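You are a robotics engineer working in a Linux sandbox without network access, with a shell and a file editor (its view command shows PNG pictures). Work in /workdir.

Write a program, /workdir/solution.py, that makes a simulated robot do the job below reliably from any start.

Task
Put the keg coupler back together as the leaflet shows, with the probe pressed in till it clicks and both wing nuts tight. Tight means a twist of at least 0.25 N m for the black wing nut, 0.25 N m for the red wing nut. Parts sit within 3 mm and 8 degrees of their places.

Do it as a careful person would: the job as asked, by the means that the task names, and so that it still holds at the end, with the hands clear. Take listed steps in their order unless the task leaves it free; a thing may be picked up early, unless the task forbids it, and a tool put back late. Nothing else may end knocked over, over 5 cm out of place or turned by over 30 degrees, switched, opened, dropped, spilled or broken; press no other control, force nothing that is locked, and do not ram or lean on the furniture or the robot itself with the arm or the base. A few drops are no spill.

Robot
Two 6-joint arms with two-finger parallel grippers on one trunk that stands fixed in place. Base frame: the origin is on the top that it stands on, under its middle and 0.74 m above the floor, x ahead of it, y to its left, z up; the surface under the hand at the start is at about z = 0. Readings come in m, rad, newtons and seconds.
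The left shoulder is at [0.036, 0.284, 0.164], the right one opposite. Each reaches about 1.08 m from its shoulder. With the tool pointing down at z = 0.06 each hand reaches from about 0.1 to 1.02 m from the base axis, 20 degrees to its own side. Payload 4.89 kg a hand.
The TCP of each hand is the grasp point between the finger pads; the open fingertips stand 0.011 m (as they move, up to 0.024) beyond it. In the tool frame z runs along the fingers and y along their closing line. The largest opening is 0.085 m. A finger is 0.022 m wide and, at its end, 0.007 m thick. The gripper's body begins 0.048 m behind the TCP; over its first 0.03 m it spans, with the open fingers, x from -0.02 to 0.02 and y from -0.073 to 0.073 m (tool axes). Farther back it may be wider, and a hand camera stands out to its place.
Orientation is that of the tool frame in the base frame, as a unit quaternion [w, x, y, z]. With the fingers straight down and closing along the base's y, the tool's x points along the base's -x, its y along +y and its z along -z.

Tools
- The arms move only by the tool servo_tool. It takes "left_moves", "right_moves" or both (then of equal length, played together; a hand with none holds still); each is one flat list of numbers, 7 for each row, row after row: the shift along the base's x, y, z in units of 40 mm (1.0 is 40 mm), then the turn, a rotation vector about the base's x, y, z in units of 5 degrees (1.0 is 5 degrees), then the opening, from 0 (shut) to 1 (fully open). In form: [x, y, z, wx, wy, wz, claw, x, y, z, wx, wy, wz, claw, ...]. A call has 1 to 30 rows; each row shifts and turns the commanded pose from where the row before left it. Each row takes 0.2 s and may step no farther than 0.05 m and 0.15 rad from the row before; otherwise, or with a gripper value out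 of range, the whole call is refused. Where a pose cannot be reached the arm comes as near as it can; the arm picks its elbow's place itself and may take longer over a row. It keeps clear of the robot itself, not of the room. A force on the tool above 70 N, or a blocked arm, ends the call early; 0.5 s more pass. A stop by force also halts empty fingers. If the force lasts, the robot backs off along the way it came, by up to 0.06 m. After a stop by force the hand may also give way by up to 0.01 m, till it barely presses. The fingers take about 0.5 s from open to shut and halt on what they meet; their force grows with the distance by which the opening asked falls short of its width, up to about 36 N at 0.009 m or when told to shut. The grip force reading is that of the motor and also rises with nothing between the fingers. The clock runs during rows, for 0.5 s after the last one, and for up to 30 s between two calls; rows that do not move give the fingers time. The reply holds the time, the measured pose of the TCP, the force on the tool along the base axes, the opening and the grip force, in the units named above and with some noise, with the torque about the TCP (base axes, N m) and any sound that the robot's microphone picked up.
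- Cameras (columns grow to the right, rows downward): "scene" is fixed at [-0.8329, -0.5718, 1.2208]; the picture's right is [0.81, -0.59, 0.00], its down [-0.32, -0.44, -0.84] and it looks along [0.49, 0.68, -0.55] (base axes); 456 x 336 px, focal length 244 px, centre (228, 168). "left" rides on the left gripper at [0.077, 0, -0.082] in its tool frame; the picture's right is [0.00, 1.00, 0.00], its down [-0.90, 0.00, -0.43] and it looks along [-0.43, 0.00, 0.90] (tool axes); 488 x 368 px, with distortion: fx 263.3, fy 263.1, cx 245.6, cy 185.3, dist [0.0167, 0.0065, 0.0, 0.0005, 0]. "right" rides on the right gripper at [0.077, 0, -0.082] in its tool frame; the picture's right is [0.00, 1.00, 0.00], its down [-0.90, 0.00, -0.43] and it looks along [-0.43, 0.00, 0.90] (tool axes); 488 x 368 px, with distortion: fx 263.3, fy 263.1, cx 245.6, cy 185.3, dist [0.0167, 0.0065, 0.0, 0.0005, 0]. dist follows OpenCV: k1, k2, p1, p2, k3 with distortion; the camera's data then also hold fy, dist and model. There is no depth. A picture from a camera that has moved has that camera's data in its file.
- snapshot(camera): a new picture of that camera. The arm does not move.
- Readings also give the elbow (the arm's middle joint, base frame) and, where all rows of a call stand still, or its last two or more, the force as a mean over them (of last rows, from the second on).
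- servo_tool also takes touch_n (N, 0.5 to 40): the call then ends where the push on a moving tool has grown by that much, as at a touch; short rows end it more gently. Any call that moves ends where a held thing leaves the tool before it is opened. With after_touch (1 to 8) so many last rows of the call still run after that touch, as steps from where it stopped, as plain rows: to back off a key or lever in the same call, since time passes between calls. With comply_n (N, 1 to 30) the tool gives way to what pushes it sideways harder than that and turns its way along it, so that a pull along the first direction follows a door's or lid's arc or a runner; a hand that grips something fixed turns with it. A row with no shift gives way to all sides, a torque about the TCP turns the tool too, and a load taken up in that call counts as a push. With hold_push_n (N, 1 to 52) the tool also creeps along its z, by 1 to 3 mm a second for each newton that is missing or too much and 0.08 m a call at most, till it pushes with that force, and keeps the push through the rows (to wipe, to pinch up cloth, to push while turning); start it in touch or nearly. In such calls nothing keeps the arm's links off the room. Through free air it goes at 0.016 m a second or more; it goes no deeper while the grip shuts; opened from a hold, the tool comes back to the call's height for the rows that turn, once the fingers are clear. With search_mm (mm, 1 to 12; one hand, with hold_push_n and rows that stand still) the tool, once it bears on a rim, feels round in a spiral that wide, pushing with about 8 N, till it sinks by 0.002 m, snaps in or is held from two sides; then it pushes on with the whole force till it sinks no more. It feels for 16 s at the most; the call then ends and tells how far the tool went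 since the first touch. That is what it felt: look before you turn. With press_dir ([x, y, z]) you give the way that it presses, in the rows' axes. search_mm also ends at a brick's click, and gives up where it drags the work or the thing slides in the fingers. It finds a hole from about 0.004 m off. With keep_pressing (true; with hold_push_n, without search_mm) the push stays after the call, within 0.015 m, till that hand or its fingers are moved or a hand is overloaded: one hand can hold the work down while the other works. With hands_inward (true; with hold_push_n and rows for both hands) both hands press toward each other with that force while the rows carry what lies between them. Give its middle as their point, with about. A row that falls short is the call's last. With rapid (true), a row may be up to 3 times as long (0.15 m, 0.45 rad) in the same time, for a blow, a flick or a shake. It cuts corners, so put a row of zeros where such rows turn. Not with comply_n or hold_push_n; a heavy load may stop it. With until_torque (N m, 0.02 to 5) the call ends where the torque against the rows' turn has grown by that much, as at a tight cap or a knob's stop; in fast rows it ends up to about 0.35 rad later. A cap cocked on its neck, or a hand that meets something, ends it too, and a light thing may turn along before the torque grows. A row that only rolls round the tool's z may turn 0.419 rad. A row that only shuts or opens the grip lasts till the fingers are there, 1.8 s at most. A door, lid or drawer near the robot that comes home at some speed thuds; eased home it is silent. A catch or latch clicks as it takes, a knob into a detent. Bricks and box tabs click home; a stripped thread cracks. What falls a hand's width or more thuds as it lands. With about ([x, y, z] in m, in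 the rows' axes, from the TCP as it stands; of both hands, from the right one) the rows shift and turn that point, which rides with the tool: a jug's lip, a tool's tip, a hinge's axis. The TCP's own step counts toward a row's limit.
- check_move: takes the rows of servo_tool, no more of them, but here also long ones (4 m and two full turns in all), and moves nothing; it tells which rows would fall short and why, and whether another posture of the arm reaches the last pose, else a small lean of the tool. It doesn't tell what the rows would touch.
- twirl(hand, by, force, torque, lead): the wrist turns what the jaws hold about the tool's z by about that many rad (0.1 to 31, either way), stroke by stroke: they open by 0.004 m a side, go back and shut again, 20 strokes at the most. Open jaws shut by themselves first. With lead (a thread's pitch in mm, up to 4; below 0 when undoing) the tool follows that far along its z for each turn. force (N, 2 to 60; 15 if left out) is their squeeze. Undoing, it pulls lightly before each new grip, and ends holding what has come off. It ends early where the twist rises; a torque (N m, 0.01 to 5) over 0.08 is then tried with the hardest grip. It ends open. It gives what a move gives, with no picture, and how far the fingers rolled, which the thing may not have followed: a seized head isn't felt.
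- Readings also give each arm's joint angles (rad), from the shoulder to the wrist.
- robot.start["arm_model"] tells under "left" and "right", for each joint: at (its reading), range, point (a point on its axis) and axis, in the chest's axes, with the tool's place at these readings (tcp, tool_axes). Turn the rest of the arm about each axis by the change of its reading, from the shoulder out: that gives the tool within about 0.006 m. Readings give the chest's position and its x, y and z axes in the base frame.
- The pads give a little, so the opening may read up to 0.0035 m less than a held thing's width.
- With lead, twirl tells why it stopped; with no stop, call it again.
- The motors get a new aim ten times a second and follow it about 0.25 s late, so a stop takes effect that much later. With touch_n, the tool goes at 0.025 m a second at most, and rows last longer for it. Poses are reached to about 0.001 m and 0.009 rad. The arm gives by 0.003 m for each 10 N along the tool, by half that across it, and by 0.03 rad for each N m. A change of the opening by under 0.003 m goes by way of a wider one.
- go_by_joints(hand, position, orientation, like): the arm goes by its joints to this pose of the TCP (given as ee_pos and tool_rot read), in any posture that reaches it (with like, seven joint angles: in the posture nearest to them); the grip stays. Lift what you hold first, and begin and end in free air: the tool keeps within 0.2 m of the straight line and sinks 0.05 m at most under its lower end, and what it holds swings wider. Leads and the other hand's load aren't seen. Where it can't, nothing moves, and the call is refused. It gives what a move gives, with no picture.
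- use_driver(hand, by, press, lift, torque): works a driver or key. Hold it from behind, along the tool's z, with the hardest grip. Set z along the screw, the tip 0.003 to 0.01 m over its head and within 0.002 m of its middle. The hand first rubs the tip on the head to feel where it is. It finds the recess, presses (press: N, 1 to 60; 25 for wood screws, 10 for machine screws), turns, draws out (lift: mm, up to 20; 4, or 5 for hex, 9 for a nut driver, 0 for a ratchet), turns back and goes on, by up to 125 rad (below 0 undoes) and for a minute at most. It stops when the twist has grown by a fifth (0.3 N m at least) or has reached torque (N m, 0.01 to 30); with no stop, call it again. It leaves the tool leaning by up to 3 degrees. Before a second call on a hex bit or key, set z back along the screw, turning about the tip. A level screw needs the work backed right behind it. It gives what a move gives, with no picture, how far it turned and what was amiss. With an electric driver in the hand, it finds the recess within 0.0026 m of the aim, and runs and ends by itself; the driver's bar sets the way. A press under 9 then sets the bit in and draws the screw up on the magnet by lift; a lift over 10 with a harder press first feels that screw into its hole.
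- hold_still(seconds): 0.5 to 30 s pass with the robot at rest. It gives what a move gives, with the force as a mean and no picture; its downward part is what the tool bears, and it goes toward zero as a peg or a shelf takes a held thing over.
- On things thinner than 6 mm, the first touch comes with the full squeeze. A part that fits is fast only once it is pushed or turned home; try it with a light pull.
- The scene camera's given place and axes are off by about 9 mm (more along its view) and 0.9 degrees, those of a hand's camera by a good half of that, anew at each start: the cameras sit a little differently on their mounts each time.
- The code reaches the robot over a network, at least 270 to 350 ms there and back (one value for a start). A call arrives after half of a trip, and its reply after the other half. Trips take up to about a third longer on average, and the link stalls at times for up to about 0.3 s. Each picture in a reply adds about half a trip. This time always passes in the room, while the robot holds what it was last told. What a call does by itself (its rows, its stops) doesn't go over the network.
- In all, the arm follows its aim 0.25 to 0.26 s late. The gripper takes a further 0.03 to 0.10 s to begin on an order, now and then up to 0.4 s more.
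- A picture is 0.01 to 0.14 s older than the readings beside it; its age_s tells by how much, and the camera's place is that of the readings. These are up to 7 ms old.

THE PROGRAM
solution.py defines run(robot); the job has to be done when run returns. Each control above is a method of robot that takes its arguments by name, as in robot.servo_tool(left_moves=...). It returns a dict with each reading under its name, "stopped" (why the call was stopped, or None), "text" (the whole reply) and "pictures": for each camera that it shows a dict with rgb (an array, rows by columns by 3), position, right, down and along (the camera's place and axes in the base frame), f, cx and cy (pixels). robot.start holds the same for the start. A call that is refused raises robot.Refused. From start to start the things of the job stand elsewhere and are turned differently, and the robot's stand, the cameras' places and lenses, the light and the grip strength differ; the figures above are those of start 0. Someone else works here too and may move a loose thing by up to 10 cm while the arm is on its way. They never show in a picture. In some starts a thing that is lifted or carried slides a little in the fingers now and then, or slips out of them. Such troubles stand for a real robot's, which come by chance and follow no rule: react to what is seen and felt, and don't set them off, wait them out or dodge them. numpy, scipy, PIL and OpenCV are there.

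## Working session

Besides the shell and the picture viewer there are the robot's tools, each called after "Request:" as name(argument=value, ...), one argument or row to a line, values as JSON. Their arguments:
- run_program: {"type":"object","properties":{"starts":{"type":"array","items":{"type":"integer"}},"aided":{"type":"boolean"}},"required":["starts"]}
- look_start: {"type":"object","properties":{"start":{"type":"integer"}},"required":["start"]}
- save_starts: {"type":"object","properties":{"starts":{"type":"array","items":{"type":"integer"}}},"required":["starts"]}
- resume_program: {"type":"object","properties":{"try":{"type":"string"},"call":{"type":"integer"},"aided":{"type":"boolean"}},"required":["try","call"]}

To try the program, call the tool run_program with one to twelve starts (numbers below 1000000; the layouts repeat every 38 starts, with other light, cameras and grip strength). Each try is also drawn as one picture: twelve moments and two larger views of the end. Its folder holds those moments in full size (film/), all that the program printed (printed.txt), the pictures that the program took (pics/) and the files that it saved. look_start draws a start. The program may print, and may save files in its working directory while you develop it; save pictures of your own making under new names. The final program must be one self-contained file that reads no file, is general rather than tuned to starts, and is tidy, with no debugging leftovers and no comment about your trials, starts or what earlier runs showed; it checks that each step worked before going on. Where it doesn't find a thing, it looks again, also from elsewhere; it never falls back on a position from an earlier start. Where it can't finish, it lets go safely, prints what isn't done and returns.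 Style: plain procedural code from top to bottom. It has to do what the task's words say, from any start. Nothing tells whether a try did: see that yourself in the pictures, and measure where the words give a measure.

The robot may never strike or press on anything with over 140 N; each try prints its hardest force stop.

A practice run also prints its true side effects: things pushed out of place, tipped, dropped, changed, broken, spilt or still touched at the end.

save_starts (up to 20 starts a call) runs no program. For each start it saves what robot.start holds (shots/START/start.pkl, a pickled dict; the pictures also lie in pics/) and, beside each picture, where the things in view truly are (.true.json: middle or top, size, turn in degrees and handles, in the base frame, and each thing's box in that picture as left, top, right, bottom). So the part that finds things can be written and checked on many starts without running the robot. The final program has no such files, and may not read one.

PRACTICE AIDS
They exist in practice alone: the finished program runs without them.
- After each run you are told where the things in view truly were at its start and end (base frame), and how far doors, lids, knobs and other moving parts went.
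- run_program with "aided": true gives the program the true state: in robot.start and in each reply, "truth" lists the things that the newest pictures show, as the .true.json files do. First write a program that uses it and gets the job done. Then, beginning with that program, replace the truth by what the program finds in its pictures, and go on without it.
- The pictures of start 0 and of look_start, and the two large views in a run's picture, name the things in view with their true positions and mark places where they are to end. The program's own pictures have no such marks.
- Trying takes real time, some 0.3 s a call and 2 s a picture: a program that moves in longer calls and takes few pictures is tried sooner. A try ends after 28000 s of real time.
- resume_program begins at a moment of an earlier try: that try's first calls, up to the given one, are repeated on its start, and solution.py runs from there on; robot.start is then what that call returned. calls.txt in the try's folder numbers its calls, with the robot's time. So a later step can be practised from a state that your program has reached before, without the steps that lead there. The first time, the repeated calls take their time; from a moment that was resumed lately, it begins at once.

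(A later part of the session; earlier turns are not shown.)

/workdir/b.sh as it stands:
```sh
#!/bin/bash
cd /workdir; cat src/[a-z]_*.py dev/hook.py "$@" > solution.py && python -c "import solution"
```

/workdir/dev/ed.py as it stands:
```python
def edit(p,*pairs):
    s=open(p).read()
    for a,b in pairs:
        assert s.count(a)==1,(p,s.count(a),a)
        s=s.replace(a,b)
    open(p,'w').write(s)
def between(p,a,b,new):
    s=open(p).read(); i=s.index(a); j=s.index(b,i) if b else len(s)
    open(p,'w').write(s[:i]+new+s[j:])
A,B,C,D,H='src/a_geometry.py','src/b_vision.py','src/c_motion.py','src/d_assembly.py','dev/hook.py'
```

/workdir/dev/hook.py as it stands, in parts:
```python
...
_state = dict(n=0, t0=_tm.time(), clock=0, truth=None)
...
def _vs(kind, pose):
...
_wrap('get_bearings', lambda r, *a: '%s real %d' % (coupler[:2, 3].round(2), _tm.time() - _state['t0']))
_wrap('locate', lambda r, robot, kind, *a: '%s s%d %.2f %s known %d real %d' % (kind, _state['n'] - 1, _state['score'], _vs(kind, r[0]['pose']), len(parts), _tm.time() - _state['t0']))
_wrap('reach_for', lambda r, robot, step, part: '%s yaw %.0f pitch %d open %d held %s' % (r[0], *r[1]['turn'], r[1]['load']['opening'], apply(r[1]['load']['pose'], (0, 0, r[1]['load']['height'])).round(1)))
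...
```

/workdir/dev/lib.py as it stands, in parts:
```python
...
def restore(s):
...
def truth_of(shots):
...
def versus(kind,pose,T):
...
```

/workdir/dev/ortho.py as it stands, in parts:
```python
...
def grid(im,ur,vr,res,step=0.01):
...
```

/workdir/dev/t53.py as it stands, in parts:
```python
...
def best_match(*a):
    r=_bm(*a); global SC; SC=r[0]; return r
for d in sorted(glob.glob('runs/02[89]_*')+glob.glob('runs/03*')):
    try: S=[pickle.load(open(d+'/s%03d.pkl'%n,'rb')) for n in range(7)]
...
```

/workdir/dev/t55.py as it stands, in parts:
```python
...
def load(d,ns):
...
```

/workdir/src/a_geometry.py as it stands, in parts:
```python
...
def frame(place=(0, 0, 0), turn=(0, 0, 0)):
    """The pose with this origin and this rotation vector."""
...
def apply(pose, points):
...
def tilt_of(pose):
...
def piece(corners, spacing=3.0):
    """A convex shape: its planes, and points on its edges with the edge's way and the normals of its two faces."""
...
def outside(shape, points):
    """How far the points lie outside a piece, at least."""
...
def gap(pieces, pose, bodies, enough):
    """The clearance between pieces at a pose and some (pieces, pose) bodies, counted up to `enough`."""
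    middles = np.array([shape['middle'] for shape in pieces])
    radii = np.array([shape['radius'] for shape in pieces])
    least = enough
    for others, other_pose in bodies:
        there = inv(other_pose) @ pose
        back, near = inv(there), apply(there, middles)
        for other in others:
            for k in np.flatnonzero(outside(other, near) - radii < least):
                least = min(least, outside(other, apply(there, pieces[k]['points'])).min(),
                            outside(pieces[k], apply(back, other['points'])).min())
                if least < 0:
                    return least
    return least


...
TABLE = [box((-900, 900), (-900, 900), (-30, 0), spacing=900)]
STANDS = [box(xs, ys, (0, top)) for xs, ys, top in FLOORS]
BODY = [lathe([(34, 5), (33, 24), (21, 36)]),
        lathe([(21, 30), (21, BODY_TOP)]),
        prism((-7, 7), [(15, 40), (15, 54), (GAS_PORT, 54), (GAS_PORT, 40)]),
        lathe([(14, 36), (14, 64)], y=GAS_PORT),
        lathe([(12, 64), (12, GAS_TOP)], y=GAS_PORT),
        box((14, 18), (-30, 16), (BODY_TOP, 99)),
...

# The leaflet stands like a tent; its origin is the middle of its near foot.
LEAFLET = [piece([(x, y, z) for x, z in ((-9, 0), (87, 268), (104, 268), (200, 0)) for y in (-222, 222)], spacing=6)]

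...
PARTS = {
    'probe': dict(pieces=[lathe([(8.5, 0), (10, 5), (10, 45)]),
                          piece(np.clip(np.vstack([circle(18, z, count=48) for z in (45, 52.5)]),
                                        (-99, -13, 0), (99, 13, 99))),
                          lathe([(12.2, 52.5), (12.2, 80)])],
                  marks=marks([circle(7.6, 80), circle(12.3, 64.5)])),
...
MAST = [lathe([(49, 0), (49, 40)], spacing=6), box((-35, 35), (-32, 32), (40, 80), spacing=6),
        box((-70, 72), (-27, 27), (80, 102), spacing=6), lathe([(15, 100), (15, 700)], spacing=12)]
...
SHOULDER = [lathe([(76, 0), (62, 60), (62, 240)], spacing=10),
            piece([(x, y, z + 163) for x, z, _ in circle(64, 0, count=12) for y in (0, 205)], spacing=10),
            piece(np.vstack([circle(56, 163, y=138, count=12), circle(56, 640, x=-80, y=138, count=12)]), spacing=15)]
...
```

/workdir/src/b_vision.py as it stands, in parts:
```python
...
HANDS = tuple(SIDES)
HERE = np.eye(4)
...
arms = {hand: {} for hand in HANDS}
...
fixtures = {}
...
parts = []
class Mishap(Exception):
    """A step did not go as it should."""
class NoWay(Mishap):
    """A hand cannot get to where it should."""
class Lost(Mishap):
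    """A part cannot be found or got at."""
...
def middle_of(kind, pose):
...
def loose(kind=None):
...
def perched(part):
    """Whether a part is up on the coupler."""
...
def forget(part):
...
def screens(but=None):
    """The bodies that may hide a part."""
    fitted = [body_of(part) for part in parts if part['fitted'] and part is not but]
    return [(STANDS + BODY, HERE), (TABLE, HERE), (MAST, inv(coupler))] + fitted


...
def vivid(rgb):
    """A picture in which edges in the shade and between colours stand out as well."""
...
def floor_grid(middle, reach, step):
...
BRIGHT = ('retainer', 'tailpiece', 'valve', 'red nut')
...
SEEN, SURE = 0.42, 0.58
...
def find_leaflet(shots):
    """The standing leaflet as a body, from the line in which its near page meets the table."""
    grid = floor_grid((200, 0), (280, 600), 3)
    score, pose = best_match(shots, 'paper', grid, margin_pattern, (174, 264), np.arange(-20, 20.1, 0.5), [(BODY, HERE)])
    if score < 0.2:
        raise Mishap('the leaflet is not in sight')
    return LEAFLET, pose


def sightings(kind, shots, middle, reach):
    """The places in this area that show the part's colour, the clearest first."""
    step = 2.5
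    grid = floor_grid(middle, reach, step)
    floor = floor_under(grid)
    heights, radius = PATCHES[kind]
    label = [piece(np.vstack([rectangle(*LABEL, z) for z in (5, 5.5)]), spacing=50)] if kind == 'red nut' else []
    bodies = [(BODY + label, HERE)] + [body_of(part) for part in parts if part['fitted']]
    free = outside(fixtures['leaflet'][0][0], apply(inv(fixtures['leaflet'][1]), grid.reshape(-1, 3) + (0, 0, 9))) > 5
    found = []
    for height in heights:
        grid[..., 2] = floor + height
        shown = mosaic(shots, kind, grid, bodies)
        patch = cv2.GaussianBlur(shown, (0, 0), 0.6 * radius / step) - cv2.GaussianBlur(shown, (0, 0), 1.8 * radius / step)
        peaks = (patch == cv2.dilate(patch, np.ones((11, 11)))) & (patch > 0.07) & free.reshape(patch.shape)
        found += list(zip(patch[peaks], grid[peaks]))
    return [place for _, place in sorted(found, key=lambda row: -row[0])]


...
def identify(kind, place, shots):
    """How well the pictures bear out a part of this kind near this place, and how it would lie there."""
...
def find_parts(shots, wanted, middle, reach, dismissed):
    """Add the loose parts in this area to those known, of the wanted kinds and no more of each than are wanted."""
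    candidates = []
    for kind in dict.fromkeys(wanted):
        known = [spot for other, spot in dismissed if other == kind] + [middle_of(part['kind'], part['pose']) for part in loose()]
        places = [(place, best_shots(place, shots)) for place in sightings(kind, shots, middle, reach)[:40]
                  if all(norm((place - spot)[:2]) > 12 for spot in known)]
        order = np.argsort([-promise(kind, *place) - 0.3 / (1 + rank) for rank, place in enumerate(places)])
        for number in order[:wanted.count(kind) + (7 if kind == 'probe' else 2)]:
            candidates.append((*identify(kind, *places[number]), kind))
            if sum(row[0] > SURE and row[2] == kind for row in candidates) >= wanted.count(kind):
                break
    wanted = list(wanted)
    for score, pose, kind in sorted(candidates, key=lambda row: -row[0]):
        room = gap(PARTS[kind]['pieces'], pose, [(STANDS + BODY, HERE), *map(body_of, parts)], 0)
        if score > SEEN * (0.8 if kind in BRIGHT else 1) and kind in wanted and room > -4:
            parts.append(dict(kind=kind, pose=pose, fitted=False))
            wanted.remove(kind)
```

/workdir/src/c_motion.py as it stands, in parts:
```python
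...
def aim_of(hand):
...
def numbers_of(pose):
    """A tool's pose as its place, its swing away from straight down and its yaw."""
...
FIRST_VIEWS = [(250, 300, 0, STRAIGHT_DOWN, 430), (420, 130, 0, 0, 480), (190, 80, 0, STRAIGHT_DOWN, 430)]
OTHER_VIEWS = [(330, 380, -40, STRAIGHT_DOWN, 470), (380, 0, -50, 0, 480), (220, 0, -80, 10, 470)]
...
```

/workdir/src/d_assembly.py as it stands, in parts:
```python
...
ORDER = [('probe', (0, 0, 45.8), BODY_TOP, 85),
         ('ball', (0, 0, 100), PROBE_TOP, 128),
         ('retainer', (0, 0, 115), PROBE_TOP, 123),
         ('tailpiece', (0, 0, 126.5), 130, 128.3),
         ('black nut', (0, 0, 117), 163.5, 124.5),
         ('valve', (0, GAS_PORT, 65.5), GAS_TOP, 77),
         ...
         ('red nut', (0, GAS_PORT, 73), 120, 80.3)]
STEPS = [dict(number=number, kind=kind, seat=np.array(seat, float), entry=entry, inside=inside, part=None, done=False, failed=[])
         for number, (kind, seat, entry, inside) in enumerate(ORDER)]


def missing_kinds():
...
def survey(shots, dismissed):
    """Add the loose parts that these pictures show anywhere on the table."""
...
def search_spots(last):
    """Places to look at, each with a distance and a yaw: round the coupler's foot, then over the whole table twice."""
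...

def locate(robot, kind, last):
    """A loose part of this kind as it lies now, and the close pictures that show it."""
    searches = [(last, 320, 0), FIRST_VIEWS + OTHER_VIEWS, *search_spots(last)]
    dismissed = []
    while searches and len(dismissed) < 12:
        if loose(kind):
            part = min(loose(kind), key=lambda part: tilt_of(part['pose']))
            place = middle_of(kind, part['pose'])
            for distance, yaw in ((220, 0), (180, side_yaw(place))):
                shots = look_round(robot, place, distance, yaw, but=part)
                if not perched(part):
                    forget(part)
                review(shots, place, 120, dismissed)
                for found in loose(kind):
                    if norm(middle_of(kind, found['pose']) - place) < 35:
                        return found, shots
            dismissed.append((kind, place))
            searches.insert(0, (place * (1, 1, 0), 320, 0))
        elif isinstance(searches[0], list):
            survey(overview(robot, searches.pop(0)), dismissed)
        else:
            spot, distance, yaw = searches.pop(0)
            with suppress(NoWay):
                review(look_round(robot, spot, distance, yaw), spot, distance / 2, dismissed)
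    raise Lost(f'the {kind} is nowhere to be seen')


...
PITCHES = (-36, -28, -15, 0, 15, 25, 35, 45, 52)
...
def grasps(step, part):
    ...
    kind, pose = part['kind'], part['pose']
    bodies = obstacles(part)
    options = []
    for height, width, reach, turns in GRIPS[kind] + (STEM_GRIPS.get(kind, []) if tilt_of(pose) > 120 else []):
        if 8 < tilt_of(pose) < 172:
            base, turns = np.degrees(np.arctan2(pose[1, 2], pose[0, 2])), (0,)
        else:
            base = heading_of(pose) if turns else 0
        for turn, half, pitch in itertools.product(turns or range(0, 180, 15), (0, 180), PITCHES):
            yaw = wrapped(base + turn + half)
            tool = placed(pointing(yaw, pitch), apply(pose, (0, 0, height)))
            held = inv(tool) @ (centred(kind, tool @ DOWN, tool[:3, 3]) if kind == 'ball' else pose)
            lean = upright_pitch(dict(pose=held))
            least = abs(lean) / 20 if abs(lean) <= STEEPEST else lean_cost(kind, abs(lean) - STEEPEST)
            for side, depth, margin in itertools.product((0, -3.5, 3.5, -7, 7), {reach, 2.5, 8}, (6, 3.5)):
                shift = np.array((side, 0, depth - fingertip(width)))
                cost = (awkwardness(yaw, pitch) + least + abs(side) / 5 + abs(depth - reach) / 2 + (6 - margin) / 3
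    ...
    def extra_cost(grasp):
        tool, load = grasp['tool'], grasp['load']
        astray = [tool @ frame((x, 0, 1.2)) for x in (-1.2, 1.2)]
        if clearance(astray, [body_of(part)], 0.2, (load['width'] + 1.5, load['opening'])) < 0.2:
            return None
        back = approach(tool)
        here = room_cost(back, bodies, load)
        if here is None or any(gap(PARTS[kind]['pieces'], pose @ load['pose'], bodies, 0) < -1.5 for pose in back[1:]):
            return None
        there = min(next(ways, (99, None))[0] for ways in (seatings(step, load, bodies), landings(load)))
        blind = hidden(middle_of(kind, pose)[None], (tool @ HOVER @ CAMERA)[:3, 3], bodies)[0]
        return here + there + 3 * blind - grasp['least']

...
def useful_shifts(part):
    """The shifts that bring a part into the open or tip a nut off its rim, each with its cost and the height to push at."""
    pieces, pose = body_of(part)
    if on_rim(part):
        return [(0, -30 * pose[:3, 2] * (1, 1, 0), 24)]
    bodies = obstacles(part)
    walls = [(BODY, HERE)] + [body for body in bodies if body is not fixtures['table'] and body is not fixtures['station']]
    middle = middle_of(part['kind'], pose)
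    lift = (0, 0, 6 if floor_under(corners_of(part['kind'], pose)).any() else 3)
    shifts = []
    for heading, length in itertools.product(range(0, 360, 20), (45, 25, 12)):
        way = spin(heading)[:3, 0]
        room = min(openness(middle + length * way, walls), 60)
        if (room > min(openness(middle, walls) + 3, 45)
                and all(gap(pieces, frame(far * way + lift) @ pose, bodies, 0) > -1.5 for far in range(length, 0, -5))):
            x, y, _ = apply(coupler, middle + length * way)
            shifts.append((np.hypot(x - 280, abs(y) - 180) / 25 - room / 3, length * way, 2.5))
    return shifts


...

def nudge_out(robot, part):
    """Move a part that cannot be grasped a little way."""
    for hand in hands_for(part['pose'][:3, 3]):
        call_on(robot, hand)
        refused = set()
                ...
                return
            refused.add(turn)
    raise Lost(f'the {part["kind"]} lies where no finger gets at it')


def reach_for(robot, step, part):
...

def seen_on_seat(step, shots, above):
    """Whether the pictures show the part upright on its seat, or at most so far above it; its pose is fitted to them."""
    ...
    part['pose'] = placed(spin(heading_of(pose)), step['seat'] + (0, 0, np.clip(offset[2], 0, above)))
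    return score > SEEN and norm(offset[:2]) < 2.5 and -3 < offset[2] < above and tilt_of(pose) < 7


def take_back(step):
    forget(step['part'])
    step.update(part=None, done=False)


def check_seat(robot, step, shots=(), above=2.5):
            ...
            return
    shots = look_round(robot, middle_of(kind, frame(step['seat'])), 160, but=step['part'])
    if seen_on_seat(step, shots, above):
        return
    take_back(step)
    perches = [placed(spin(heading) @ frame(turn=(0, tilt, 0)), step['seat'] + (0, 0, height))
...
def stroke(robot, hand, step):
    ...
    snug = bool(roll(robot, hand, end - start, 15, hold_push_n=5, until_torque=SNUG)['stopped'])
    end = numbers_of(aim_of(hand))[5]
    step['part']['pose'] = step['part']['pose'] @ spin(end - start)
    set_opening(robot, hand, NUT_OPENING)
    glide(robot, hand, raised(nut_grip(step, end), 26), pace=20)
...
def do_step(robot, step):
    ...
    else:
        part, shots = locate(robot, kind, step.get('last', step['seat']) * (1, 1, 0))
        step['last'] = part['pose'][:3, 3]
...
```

View /workdir/v/a.png

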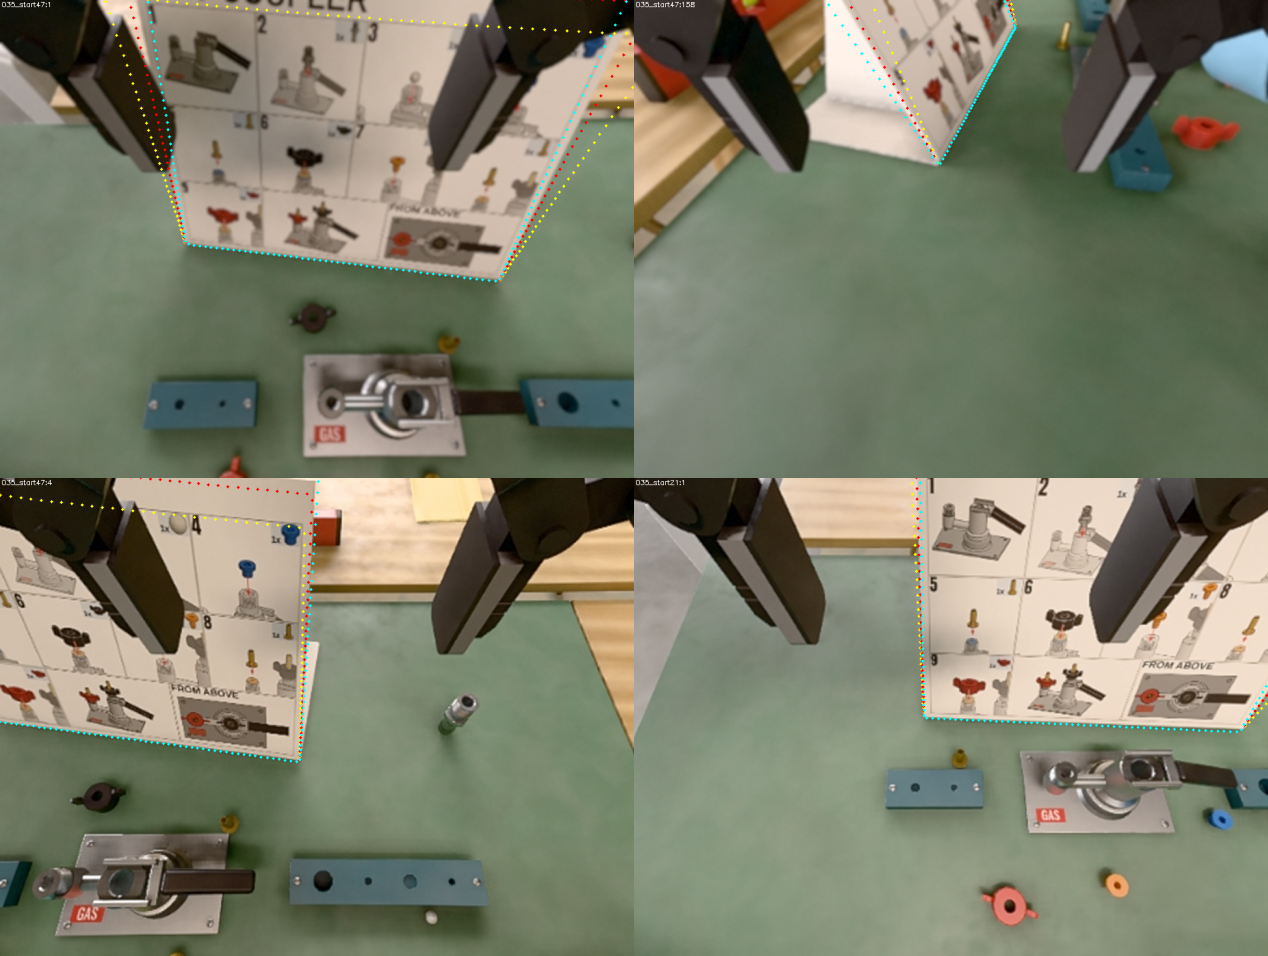

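```bash
cd /workdir; cat > /tmp/e.py <<'E'
exec(open('dev/ed.py').read())
edit(A,
("""                if least < 0:
                    return least
    return least
""","""                if least < min(enough, 0):
                    return least
    return least


def overlap(pieces, pose, bodies, depth):
    \"\"\"Whether pieces at a pose reach deeper than this into any of the bodies.\"\"\"
    return gap(pieces, pose, bodies, -depth) < -depth
"""),
("# The leaflet stands like a tent; its origin is the middle of its near foot.","# The leaflet leans back on a stand; its origin is the middle of its near foot."),
("((-9, 0), (87, 268), (104, 268), (200, 0))","((-9, 0), (135, 270), (175, 270), (202, 0))"),
)
edit(B,
("""    return [(STANDS + BODY, HERE), (TABLE, HERE), (MAST, inv(coupler))] + fitted
""","""    feet = [(SHOULDER[:1], inv(coupler) @ frame(arms[hand]['foot'])) for hand in HANDS]
    return [(STANDS + BODY, HERE), (TABLE, HERE), (MAST, inv(coupler))] + feet + fitted
"""),
("""    grid = floor_grid((200, 0), (280, 600), 3)
    score, pose = best_match(shots, 'paper', grid, margin_pattern, (174, 264), np.arange(-20, 20.1, 0.5), [(BODY, HERE)])
""","""    grid = floor_grid((195, 0), (366, 600), 3)
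    score, pose = best_match(shots, 'paper', grid, margin_pattern, (228, 270), np.arange(-35, 35.1, 0.5), [(BODY, HERE)])
"""),
("from the line in which its near page meets the table","from the line in which its page meets the table"),
("""    free = outside(fixtures['leaflet'][0][0], apply(inv(fixtures['leaflet'][1]), grid.reshape(-1, 3) + (0, 0, 9))) > 5
""","""    free = np.min([outside(pieces[0], apply(inv(pose), grid.reshape(-1, 3) + (0, 0, 9)))
                   for pieces, pose in (fixtures['leaflet'], fixtures['mast'])], axis=0) > 0
"""),
("""            candidates.append((*identify(kind, *places[number]), kind))
""","""            score, pose = identify(kind, *places[number])
            if score > SEEN * (0.8 if kind in BRIGHT else 1) and not overlap(PARTS[kind]['pieces'], pose, screens(), 4):
                candidates.append((score, pose, kind))
"""),
("""    for score, pose, kind in sorted(candidates, key=lambda row: -row[0]):
        room = gap(PARTS[kind]['pieces'], pose, [(STANDS + BODY, HERE), *map(body_of, parts)], 0)
        if score > SEEN * (0.8 if kind in BRIGHT else 1) and kind in wanted and room > -4:
""","""    for _, pose, kind in sorted(candidates, key=lambda row: -row[0]):
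        if kind in wanted and not overlap(PARTS[kind]['pieces'], pose, map(body_of, loose()), 4):
"""),
)
edit(D,
("""STEPS = [dict(number=number, kind=kind, seat=np.array(seat, float), entry=entry, inside=inside, part=None, done=False, failed=[])
         for number, (kind, seat, entry, inside) in enumerate(ORDER)]
""","""# A step also keeps the grasps that failed and the places where no finger got at a part.
STEPS = [dict(number=number, kind=kind, seat=np.array(seat, float), entry=entry, inside=inside,
              part=None, threaded=False, done=False, failed=[], dismissed=[])
         for number, (kind, seat, entry, inside) in enumerate(ORDER)]
"""),
("""def locate(robot, kind, last):
    \"\"\"A loose part of this kind as it lies now, and the close pictures that show it.\"\"\"
    searches = [(last, 320, 0), FIRST_VIEWS + OTHER_VIEWS, *search_spots(last)]
    dismissed = []
""","""def locate(robot, step):
    \"\"\"A loose part for this step as it lies now, and the close pictures that show it.\"\"\"
    kind, dismissed = step['kind'], list(step['dismissed'])
    last = step.get('last', step['seat']) * (1, 1, 0)
    searches = [(last, 320, 0), FIRST_VIEWS + OTHER_VIEWS, *search_spots(last)]
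"""),
("locate(robot, kind, step.get('last', step['seat']) * (1, 1, 0))","locate(robot, step)"),
("""        for turn, half, pitch in itertools.product(turns or range(0, 180, 15), (0, 180), PITCHES):""",
 """        for turn, half, pitch in itertools.product(turns or range(0, 180, 15), (0, 180), (0,) if perched(part) else PITCHES):"""),
("""        if here is None or any(gap(PARTS[kind]['pieces'], pose @ load['pose'], bodies, 0) < -1.5 for pose in back[1:]):
            return None
""","""        if here is None:
            return None
        if not perched(part) and any(overlap(PARTS[kind]['pieces'], pose @ load['pose'], bodies, 1.5) for pose in back[1:]):
            return None
"""),
("and all(gap(pieces, frame(far * way + lift) @ pose, bodies, 0) > -1.5 for far in range(length, 0, -5))):",
 "and not any(overlap(pieces, frame(far * way + lift) @ pose, bodies, 2.5) for far in range(length, 0, -5))):"),
("""    \"\"\"Move a part that cannot be grasped a little way.\"\"\"""","""    \"\"\"Move a part that cannot be grasped a little way; gives whether a hand got at it.\"\"\""""),
("""                return
            refused.add(turn)
    raise Lost(f'the {part["kind"]} lies where no finger gets at it')
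""","""                return True
            refused.add(turn)
    return False
"""),
("""    nudge_out(robot, part)
    raise NoWay(f'no hand could get at the {part["kind"]} where it lay')
""","""    if nudge_out(robot, part):
        raise NoWay(f'no hand could grasp the {part["kind"]} where it lay')
    forget(part)
    step['dismissed'].append((part['kind'], middle_of(part['kind'], part['pose'])))
    raise Lost(f'the {part["kind"]} lies where no finger gets at it')
"""),
("""    return score > SEEN and norm(offset[:2]) < 2.5 and -3 < offset[2] < above and tilt_of(pose) < 7
""","""    seen = score > SEEN * (0.75 if kind == 'black nut' else 1)
    return seen and norm(offset[:2]) < 2.5 and -3 < offset[2] < above and tilt_of(pose) < 7
"""),
("""        return
    take_back(step)
    perches""","""        return
    if step['threaded']:
        raise Mishap(f'the {kind} does not sit as it should')
    take_back(step)
    perches"""),
("""    end = numbers_of(aim_of(hand))[5]
    step['part']['pose']""","""    end = numbers_of(aim_of(hand))[5]
    step['threaded'] = True
    step['part']['pose']"""),
)
edit(H,("lambda r, robot, kind, *a: '%s s%d %.2f %s known %d real %d' % (kind, _state['n'] - 1, _state['score'], _vs(kind, r[0]['pose'])","lambda r, robot, step: '%s s%d %.2f %s known %d real %d' % (step['kind'], _state['n'] - 1, _state['score'], _vs(step['kind'], r[0]['pose'])"))
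E
python /tmp/e.py && ./b.sh; python dev/t53.py
```

```text
028_start0 [  4. -19.] -0.5 0.46 0.8s [ 1. -1.] -0.0 0.28
028_start1 [8. 1.] -0.4 0.69 0.8s [-2. -1.] -0.1 0.28
028_start3 [  3. -12.] 0.6 0.49 0.8s [-2. -1.] -0.1 0.27
028_start4 [2. 6.] -0.5 0.78 0.8s [-0.  2.] 0.0 0.3
028_start5 [ 7. -1.] -0.1 0.61 0.8s [-1.  2.] 0.1 0.29
028_start6 [1. 4.] -0.0 0.77 0.8s [-0.  2.] 0.0 0.3
028_start8 [1. 3.] 0.0 0.75 0.8s [ 2. -0.] -0.0 0.28
028_start9 [3. 1.] 0.1 0.82 0.8s [-1.  2.] -0.1 0.29
029_start11 [ 3. 13.] -0.5 0.73 0.8s [-0.  1.] 0.0 0.29
029_start12 [2. 3.] -0.1 0.81 0.8s [1. 0.] 0.1 0.29
029_start14 [ 3. -3.] 0.6 0.65 0.8s [-2.  1.] -0.1 0.28
029_start17 [2. 2.] 0.5 0.68 0.8s [-2.  2.] -0.0 0.27
029_start18 [ 5. -7.] 0.0 0.6 0.8s [ 0. -1.] -0.0 0.29
029_start19 [5. 6.] 0.4 0.79 0.8s [ 1. -1.] 0.1 0.28
029_start6 [2. 4.] -0.0 0.76 0.8s [-1.  2.] 0.0 0.3
029_start7 [6. 2.] 0.0 0.63 0.8s [-1.  1.] -0.0 0.3
029_start8 [2. 4.] -0.0 0.75 0.8s [-0. -1.] 0.0 0.3
029_start9 [5. 0.] -0.0 0.82 0.5s [2. 2.] 0.0 0.27
030_start10 [ 3. -4.] -0.5 0.64 0.5s [ 1. -1.] 0.0 0.27
030_start11 [ 2. 15.] -0.5 0.74 0.5s [ 0. -1.] 0.0 0.29
030_start12 [3. 5.] -0.1 0.81 0.5s [0. 1.] 0.1 0.3
030_start13 [ 6. -1.] 0.2 0.75 0.5s [ 0. -1.] -0.2 0.3
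030_start15 [  5. -13.] -0.1 0.63 0.5s [-0.  0.] 0.1 0.3
030_start16 [-1.  1.] 0.4 0.6 0.5s [-2.  1.] 0.1 0.28
030_start2 [5. 4.] -0.5 0.57 0.5s [-1. -1.] -0.0 0.3
030_start9 [3. 0.] 0.5 0.83 0.5s [-1. -2.] -0.0 0.29
031_start0 [  3. -19.] -0.4 0.43 0.9s [-2. -1.] -0.1 0.26
031_start10 [ 5. -9.] -0.5 0.64 0.9s [0. 2.] -0.0 0.29
031_start11 [ 2. 14.] -0.5 0.73 0.9s [0. 0.] 0.0 0.29
031_start13 [ 6. -2.] 0.0 0.75 0.9s [ 0. -0.] -0.0 0.3
031_start15 [  2. -10.] 0.1 0.65 0.5s [-1.  0.] -0.1 0.3
031_start16 [1. 4.] 0.5 0.6 0.5s [-1.  1.] 0.0 0.3
031_start17 [ 1. -0.] 0.5 0.69 0.8s [-1.  1.] -0.0 0.3
031_start2 [5. 1.] -0.4 0.57 0.6s [-0. -1.] -0.1 0.3
031_start4 [2. 3.] -0.0 0.77 0.5s [1. 2.] 0.0 0.29
031_start9 [4. 0.] 0.1 0.83 0.8s [-2.  2.] -0.1 0.27
032_start15 [  4. -47.] 0.0 0.46 0.9s [ 1. -0.] -0.0 0.18
033_start0 [ 3. -9.] -0.5 0.49 0.9s [ 1. -0.] -0.0 0.25Traceback (most recent call last):
  File "/workdir/dev/t53.py", line 12, in <module>
    t0=time.time(); L=find_leaflet(S); e=inv(T)@L[1]; sc=SC; t1=time.time()-t0
                      ~~~~~~~~~~~~^^^
  File "<string>", line 388, in find_leaflet
Mishap: the leaflet is not in sight
```

```bash
cd /workdir; python - <<'E'
import re,glob,numpy as np
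n=0
for f in sorted(glob.glob('runs/02[89]*/log.txt')+glob.glob('runs/03*/log.txt')):
    for l in open(f):
        m=re.search(r'seen_on_seat s(\d+) (ok|NOT) ([-\d.]+) foot ([\d.]+) mid \[(.*?)\] T(\d+) Y(\S+) err \[(.*?)\] true T(\d+) Y(\S+)',l)
        if m:
            mid=np.array(m[5].split(),float); h=round(2*(mid[2]-float(m[4])))
            e=(int(m[7])-int(m[10])+90)%180-90
            if h in(24,80) and (abs(e)>6 or m[2]=='NOT'): print(f[5:-8],m[1],m[2],m[3],h,mid[1],e,m[8])
E
```

```text
028_start0 41 ok 0.42 24 0.0 48  0.2  0.3 -0.9
028_start4 40 NOT 0.35 24 0.0 0  0.2  0.2 -0.3
029_start12 54 ok 0.44 24 0.0 -8  0.1  0.3 -0. 
029_start14 42 ok 0.45 24 0.0 -77  0.1  0.1 -0.9
029_start17 40 NOT 0.42 24 0.0 1 0.3 0.2 0.1
029_start7 42 ok 0.45 24 0.0 -60 1.2 0.2 1.1
030_start12 58 NOT 0.42 24 0.0 1  0.2  0.4 -0.4
031_start16 65 NOT 0.39 24 0.0 1  0.3  0.2 -0.7
031_start16 68 NOT 0.42 24 0.0 1 0.3 0.2 0.1
031_start16 73 NOT 0.42 24 0.0 1 0.3 0.2 0. 
031_start16 76 NOT 0.42 24 0.0 11 0.3 0.2 0. 
031_start17 28 NOT 0.43 80 0.0 -1 -0.9 -0.7  1.8
031_start17 30 ok 0.55 80 0.0 -16 -0.9 -0.7 -0. 
035_start22 50 ok 0.42 24 0.0 18 0.3 0.1 0. 
035_start24 39 NOT 0.37 24 0.0 0  0.1  0.4 -0.8
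035_start24 42 NOT 0.41 24 0.0 0  0.1  0.4 -1.6
035_start24 46 NOT 0.38 24 0.0 12  0.1  0.4 -1. 
035_start24 51 NOT 0.42 24 0.0 2  0.1  0.4 -0. 
035_start38 42 ok 0.49 24 0.0 13  0.2  0.2 -0.9
035_start47 57 NOT 0.39 24 0.0 -77 0.4 0.2 0.3
035_start47 60 NOT 0.41 24 0.0 0 -0.6  0.2 -1.1
035_start47 63 NOT 0.38 24 0.0 -71 0.4 0.2 0.6
035_start47 68 NOT 0.39 24 0.0 -79  0.4  0.2 -0. 
035_start47 71 NOT 0.40 24 0.0 88  0.4 -0.8  0.1
035_start47 75 NOT 0.38 24 0.0 -1  0.4 -0.8  0.5
```

```bash
cd /workdir; cat > /tmp/e.py <<'E'
exec(open('dev/ed.py').read())
edit(A,("piece([(x, y, z) for x, z in ((-9, 0), (135, 270), (175, 270), (202, 0)) for y in (-222, 222)], spacing=6)","piece([(x, y, z) for x, z in ((-10, 0), (135, 270), (175, 270), (202, 0)) for y in (-228, 228)], spacing=6)"))
edit(D,
("def seen_on_seat(step, shots, above):","def seen_on_seat(step, shots, above, needed=SEEN):"),
("""    seen = score > SEEN * (0.75 if kind == 'black nut' else 1)
    return seen and norm""","""    return score > needed and norm"""),
("""    if seen_on_seat(step, shots, above):
        return
""","""    if seen_on_seat(step, shots, above, SEEN * (0.75 if kind == 'black nut' else 1)):
        return
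"""))
E
python /tmp/e.py; ./b.sh; sed -i "s#glob.glob('runs/02\[89\]_\*')+glob.glob('runs/03\*')#glob.glob(sys.argv[1])#" dev/t53.py; python dev/t53.py 'runs/035*'; cat > dev/t62.py <<'E'
# survey on the bearings' pictures vs truth
exec(open('dev/lib.py').read())
for d in sorted(glob.glob(sys.argv[1])):
    S=[pickle.load(open(d+'/s%03d.pkl'%n,'rb')) for n in range(15)]
    restore(S[14]); S=S[:14]; parts.clear()
    for s in S: s['rgb']=s['rgb'].astype('f'); s['vivid']=vivid(s['rgb'])
    fixtures['leaflet']=find_leaflet(S[:6]); T=truth_of(S); t0=time.time(); survey(S,[])
    print(d[5:],'%ds'%(time.time()-t0),'missing',missing_kinds(),[(p['kind'],)+tuple(np.round(v) for v in versus(p['kind'],p['pose'],T)[:2]) for p in parts if not norm(versus(p['kind'],p['pose'],T)[0])<4],flush=True)
E
(python dev/t62.py 'runs/035_start[45]*' > /tmp/a.txt 2>&1 &  python dev/t62.py 'runs/035_start[23]*' > /tmp/b.txt 2>&1; wait); cat /tmp/a.txt /tmp/b.txt
```

```text
035_start20 [ 2. -6.] 0.0 0.57 0.9s [-2.  1.] -0.0 0.28
035_start21 [ 3. -5.] 0.1 0.67 0.9s [ 1. -1.] -0.1 0.27
035_start22 [ 3. -2.] -0.6 0.58 0.9s [1. 0.] 0.1 0.27
035_start23 [ 3. -6.] 0.0 0.72 0.9s [-2. -1.] -0.0 0.27
035_start24 [3. 2.] 0.0 0.68 0.9s [-2. -1.] -0.0 0.27
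035_start25 [2. 6.] -0.5 0.71 0.9s [-2. -2.] -0.0 0.28
035_start38 [  5. -19.] -0.5 0.58 0.7s [0. 1.] 0.0 0.3
035_start47 [1. 6.] 0.4 0.8 0.8s [1. 1.] 0.1 0.29
035_start48 [ 3. -4.] -0.4 0.61 0.8s [-2.  2.] -0.1 0.27
035_start49 [1. 8.] -0.5 0.68 0.8s [-2.  1.] -0.0 0.27
035_start51 [5. 1.] 0.0 0.66 0.7s [ 0. -0.] -0.0 0.3
035_start53 [ 4. -1.] 0.0 0.72 0.7s [1. 1.] -0.0 0.29
035_start47 89s missing [] []
035_start48 81s missing [] []
035_start49 103s missing [] []
035_start51 118s missing [] []
035_start53 28s missing [] []
035_start20 20s missing [] []
035_start21 104s missing [] []
035_start22 40s missing ['black nut'] []
035_start23 109s missing [] [('probe', array([-5.,  0.,  0.]), np.float64(0.0))]
035_start24 52s missing [] []
035_start25 43s missing [] []
035_start38 28s missing [] []
```

```bash
cd /workdir; cat src/*.py > /tmp/f.py; awk 'length>120{print FILENAME":"FNR": "$0}' src/*.py; python - <<'E'
import ast,re,collections
src=open('/tmp/f.py').read(); t=ast.parse(src)
names=collections.Counter(n.id for n in ast.walk(t) if isinstance(n,ast.Name) and isinstance(n.ctx,ast.Load))
for n in t.body:
    defs=[n.name] if isinstance(n,(ast.FunctionDef,ast.ClassDef)) else [x.id for tg in getattr(n,'targets',[]) for x in ast.walk(tg) if isinstance(x,ast.Name)] if isinstance(n,ast.Assign) else [a.asname or a.name for a in getattr(n,'names',[])]
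    for d in defs:
        if not names[d]: print('unused',d)
    if isinstance(n,ast.FunctionDef):
        st={x.id for x in ast.walk(n) if isinstance(x,ast.Name) and isinstance(x.ctx,ast.Store)}|{a.arg for f in ast.walk(n) if isinstance(f,(ast.FunctionDef,ast.Lambda)) for a in f.args.args}
        ld={x.id for x in ast.walk(n) if isinstance(x,ast.Name) and isinstance(x.ctx,ast.Load)}
        if st-ld-{'_'}: print(n.name,'unused locals',st-ld-{'_'})
E
```

```text
src/b_vision.py:101:         reading = frame(1000 * np.array(reply[hand + '_ee_pos']), Rotation.from_quat((x, y, z, w)).as_rotvec(degrees=True))
src/b_vision.py:102:         arms[hand].update(reading=reading, width=1000 * reply[hand + '_width'], force=np.array(reply[hand + '_wrist_force']))
src/b_vision.py:209:     keep = (abs((rays * ways).sum(1)) < 0.93) & (pixels > 4).all(1) & (pixels < np.array(shot['rgb'].shape[1::-1]) - 5).all(1)
src/b_vision.py:306:     pose = pose_at(refine(PARTS[kind], shots, lambda x, shot: (pose_at(x), cameras[id(shot)]), spreads, reaches, bodies))
src/b_vision.py:332:     """The score and the pose at which a pattern of weights, a function of places, best fits a colour on a level grid."""
src/b_vision.py:371:     return min(agreement(STATION, HERE, [shot for shot in shots if shot['hand'] == hand], screens())[0, 0] for hand in HANDS)
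src/b_vision.py:386:     score, pose = best_match(shots, 'paper', grid, margin_pattern, (228, 270), np.arange(-35, 35.1, 0.5), [(BODY, HERE)])
src/b_vision.py:406:         patch = cv2.GaussianBlur(shown, (0, 0), 0.6 * radius / step) - cv2.GaussianBlur(shown, (0, 0), 1.8 * radius / step)
src/b_vision.py:453:     """A resting part's pose and proof, fitted by sliding it; a lying one may also lean where that fits clearly better."""
src/b_vision.py:469:         tries = [slid(kind, spin(heading) @ frame(turn=(0, tilt, 0)) @ spin(roll), place + shift * spin(heading)[:3, 0], shots)
src/b_vision.py:483:         known = [spot for other, spot in dismissed if other == kind] + [middle_of(part['kind'], part['pose']) for part in loose()]
src/d_assembly.py:32:     return sorted((hand for hand in HANDS if spans[hand] < 720), key=lambda hand: (spans[hand] < ELBOW_ROOM, spans[hand]))
src/d_assembly.py:47:     return np.mean([len(edge_points(PARTS[part['kind']], part['pose'], shot, bodies)[0]) for shot in shots]) > (30 if len(shots) > 1 else 20)
src/d_assembly.py:79:     wide = apply(inv(coupler), [(x, y, 0) for x in (90, 240, 390, 540) for y in range(-400, 401, 200) if x > 90 or abs(y) < 400])
src/d_assembly.py:81:     return [(spot, 220, 0) for spot in close] + [(spot, 320, 0) for spot in wide] + [(spot, 320, side_yaw(spot)) for spot in wide]
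src/d_assembly.py:224:         for turn, half, pitch in itertools.product(turns or range(0, 180, 15), (0, 180), (0,) if perched(part) else PITCHES):
src/d_assembly.py:236:                 options.append((cost, dict(tool=placed(tool, apply(tool, shift)), load=load, turn=(yaw, pitch), least=least)))
src/d_assembly.py:247:         if not perched(part) and any(overlap(PARTS[kind]['pieces'], pose @ load['pose'], bodies, 1.5) for pose in back[1:]):
src/d_assembly.py:262:     """The shifts that bring a part into the open or tip a nut off its rim, each with its cost and the height to push at."""
src/d_assembly.py:267:     walls = [(BODY, HERE)] + [body for body in bodies if body is not fixtures['table'] and body is not fixtures['station']]
src/d_assembly.py:275:                 and not any(overlap(pieces, frame(far * way + lift) @ pose, bodies, 2.5) for far in range(length, 0, -5))):
src/d_assembly.py:309:                 options.append((cost + extra + awkwardness(yaw, pitch) / 2, (placed(turn, place), placed(turn, place + shift + 4 * way))))
src/d_assembly.py:458:             again = placed(pointing(yaw, -36 * np.sign(upright_pitch(load))), apply(tool @ load['pose'], (0, 0, GRIPS[kind][0][0])))
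src/d_assembly.py:459:             cost += 8 * (clearance(approach(raised(again, 30)), bodies, 10, (45,)) < 10 or wrist_span(hand, again) < ELBOW_ROOM + 20)
src/d_assembly.py:512:     """Whether the pictures show the part upright on its seat, or at most so far above it; its pose is fitted to them."""
src/d_assembly.py:519:     pose, score = max((settle(kind, pose, shots, bodies, spreads, (4, 3, 2, 1.5)) for pose in poses[:3]), key=lambda fit: fit[1])
src/d_assembly.py:546:     pose, score = max((settle(kind, pose, shots, screens(), (4, 4, 4, 10, 10, 10), (6, 4, 3, 2, 1.5)) for pose in perches[:10]),
src/d_assembly.py:697:             set_down(robot, pick_up(robot, next(other for other in STEPS if other['kind'] == part['kind']), part, shots))
unused run
```

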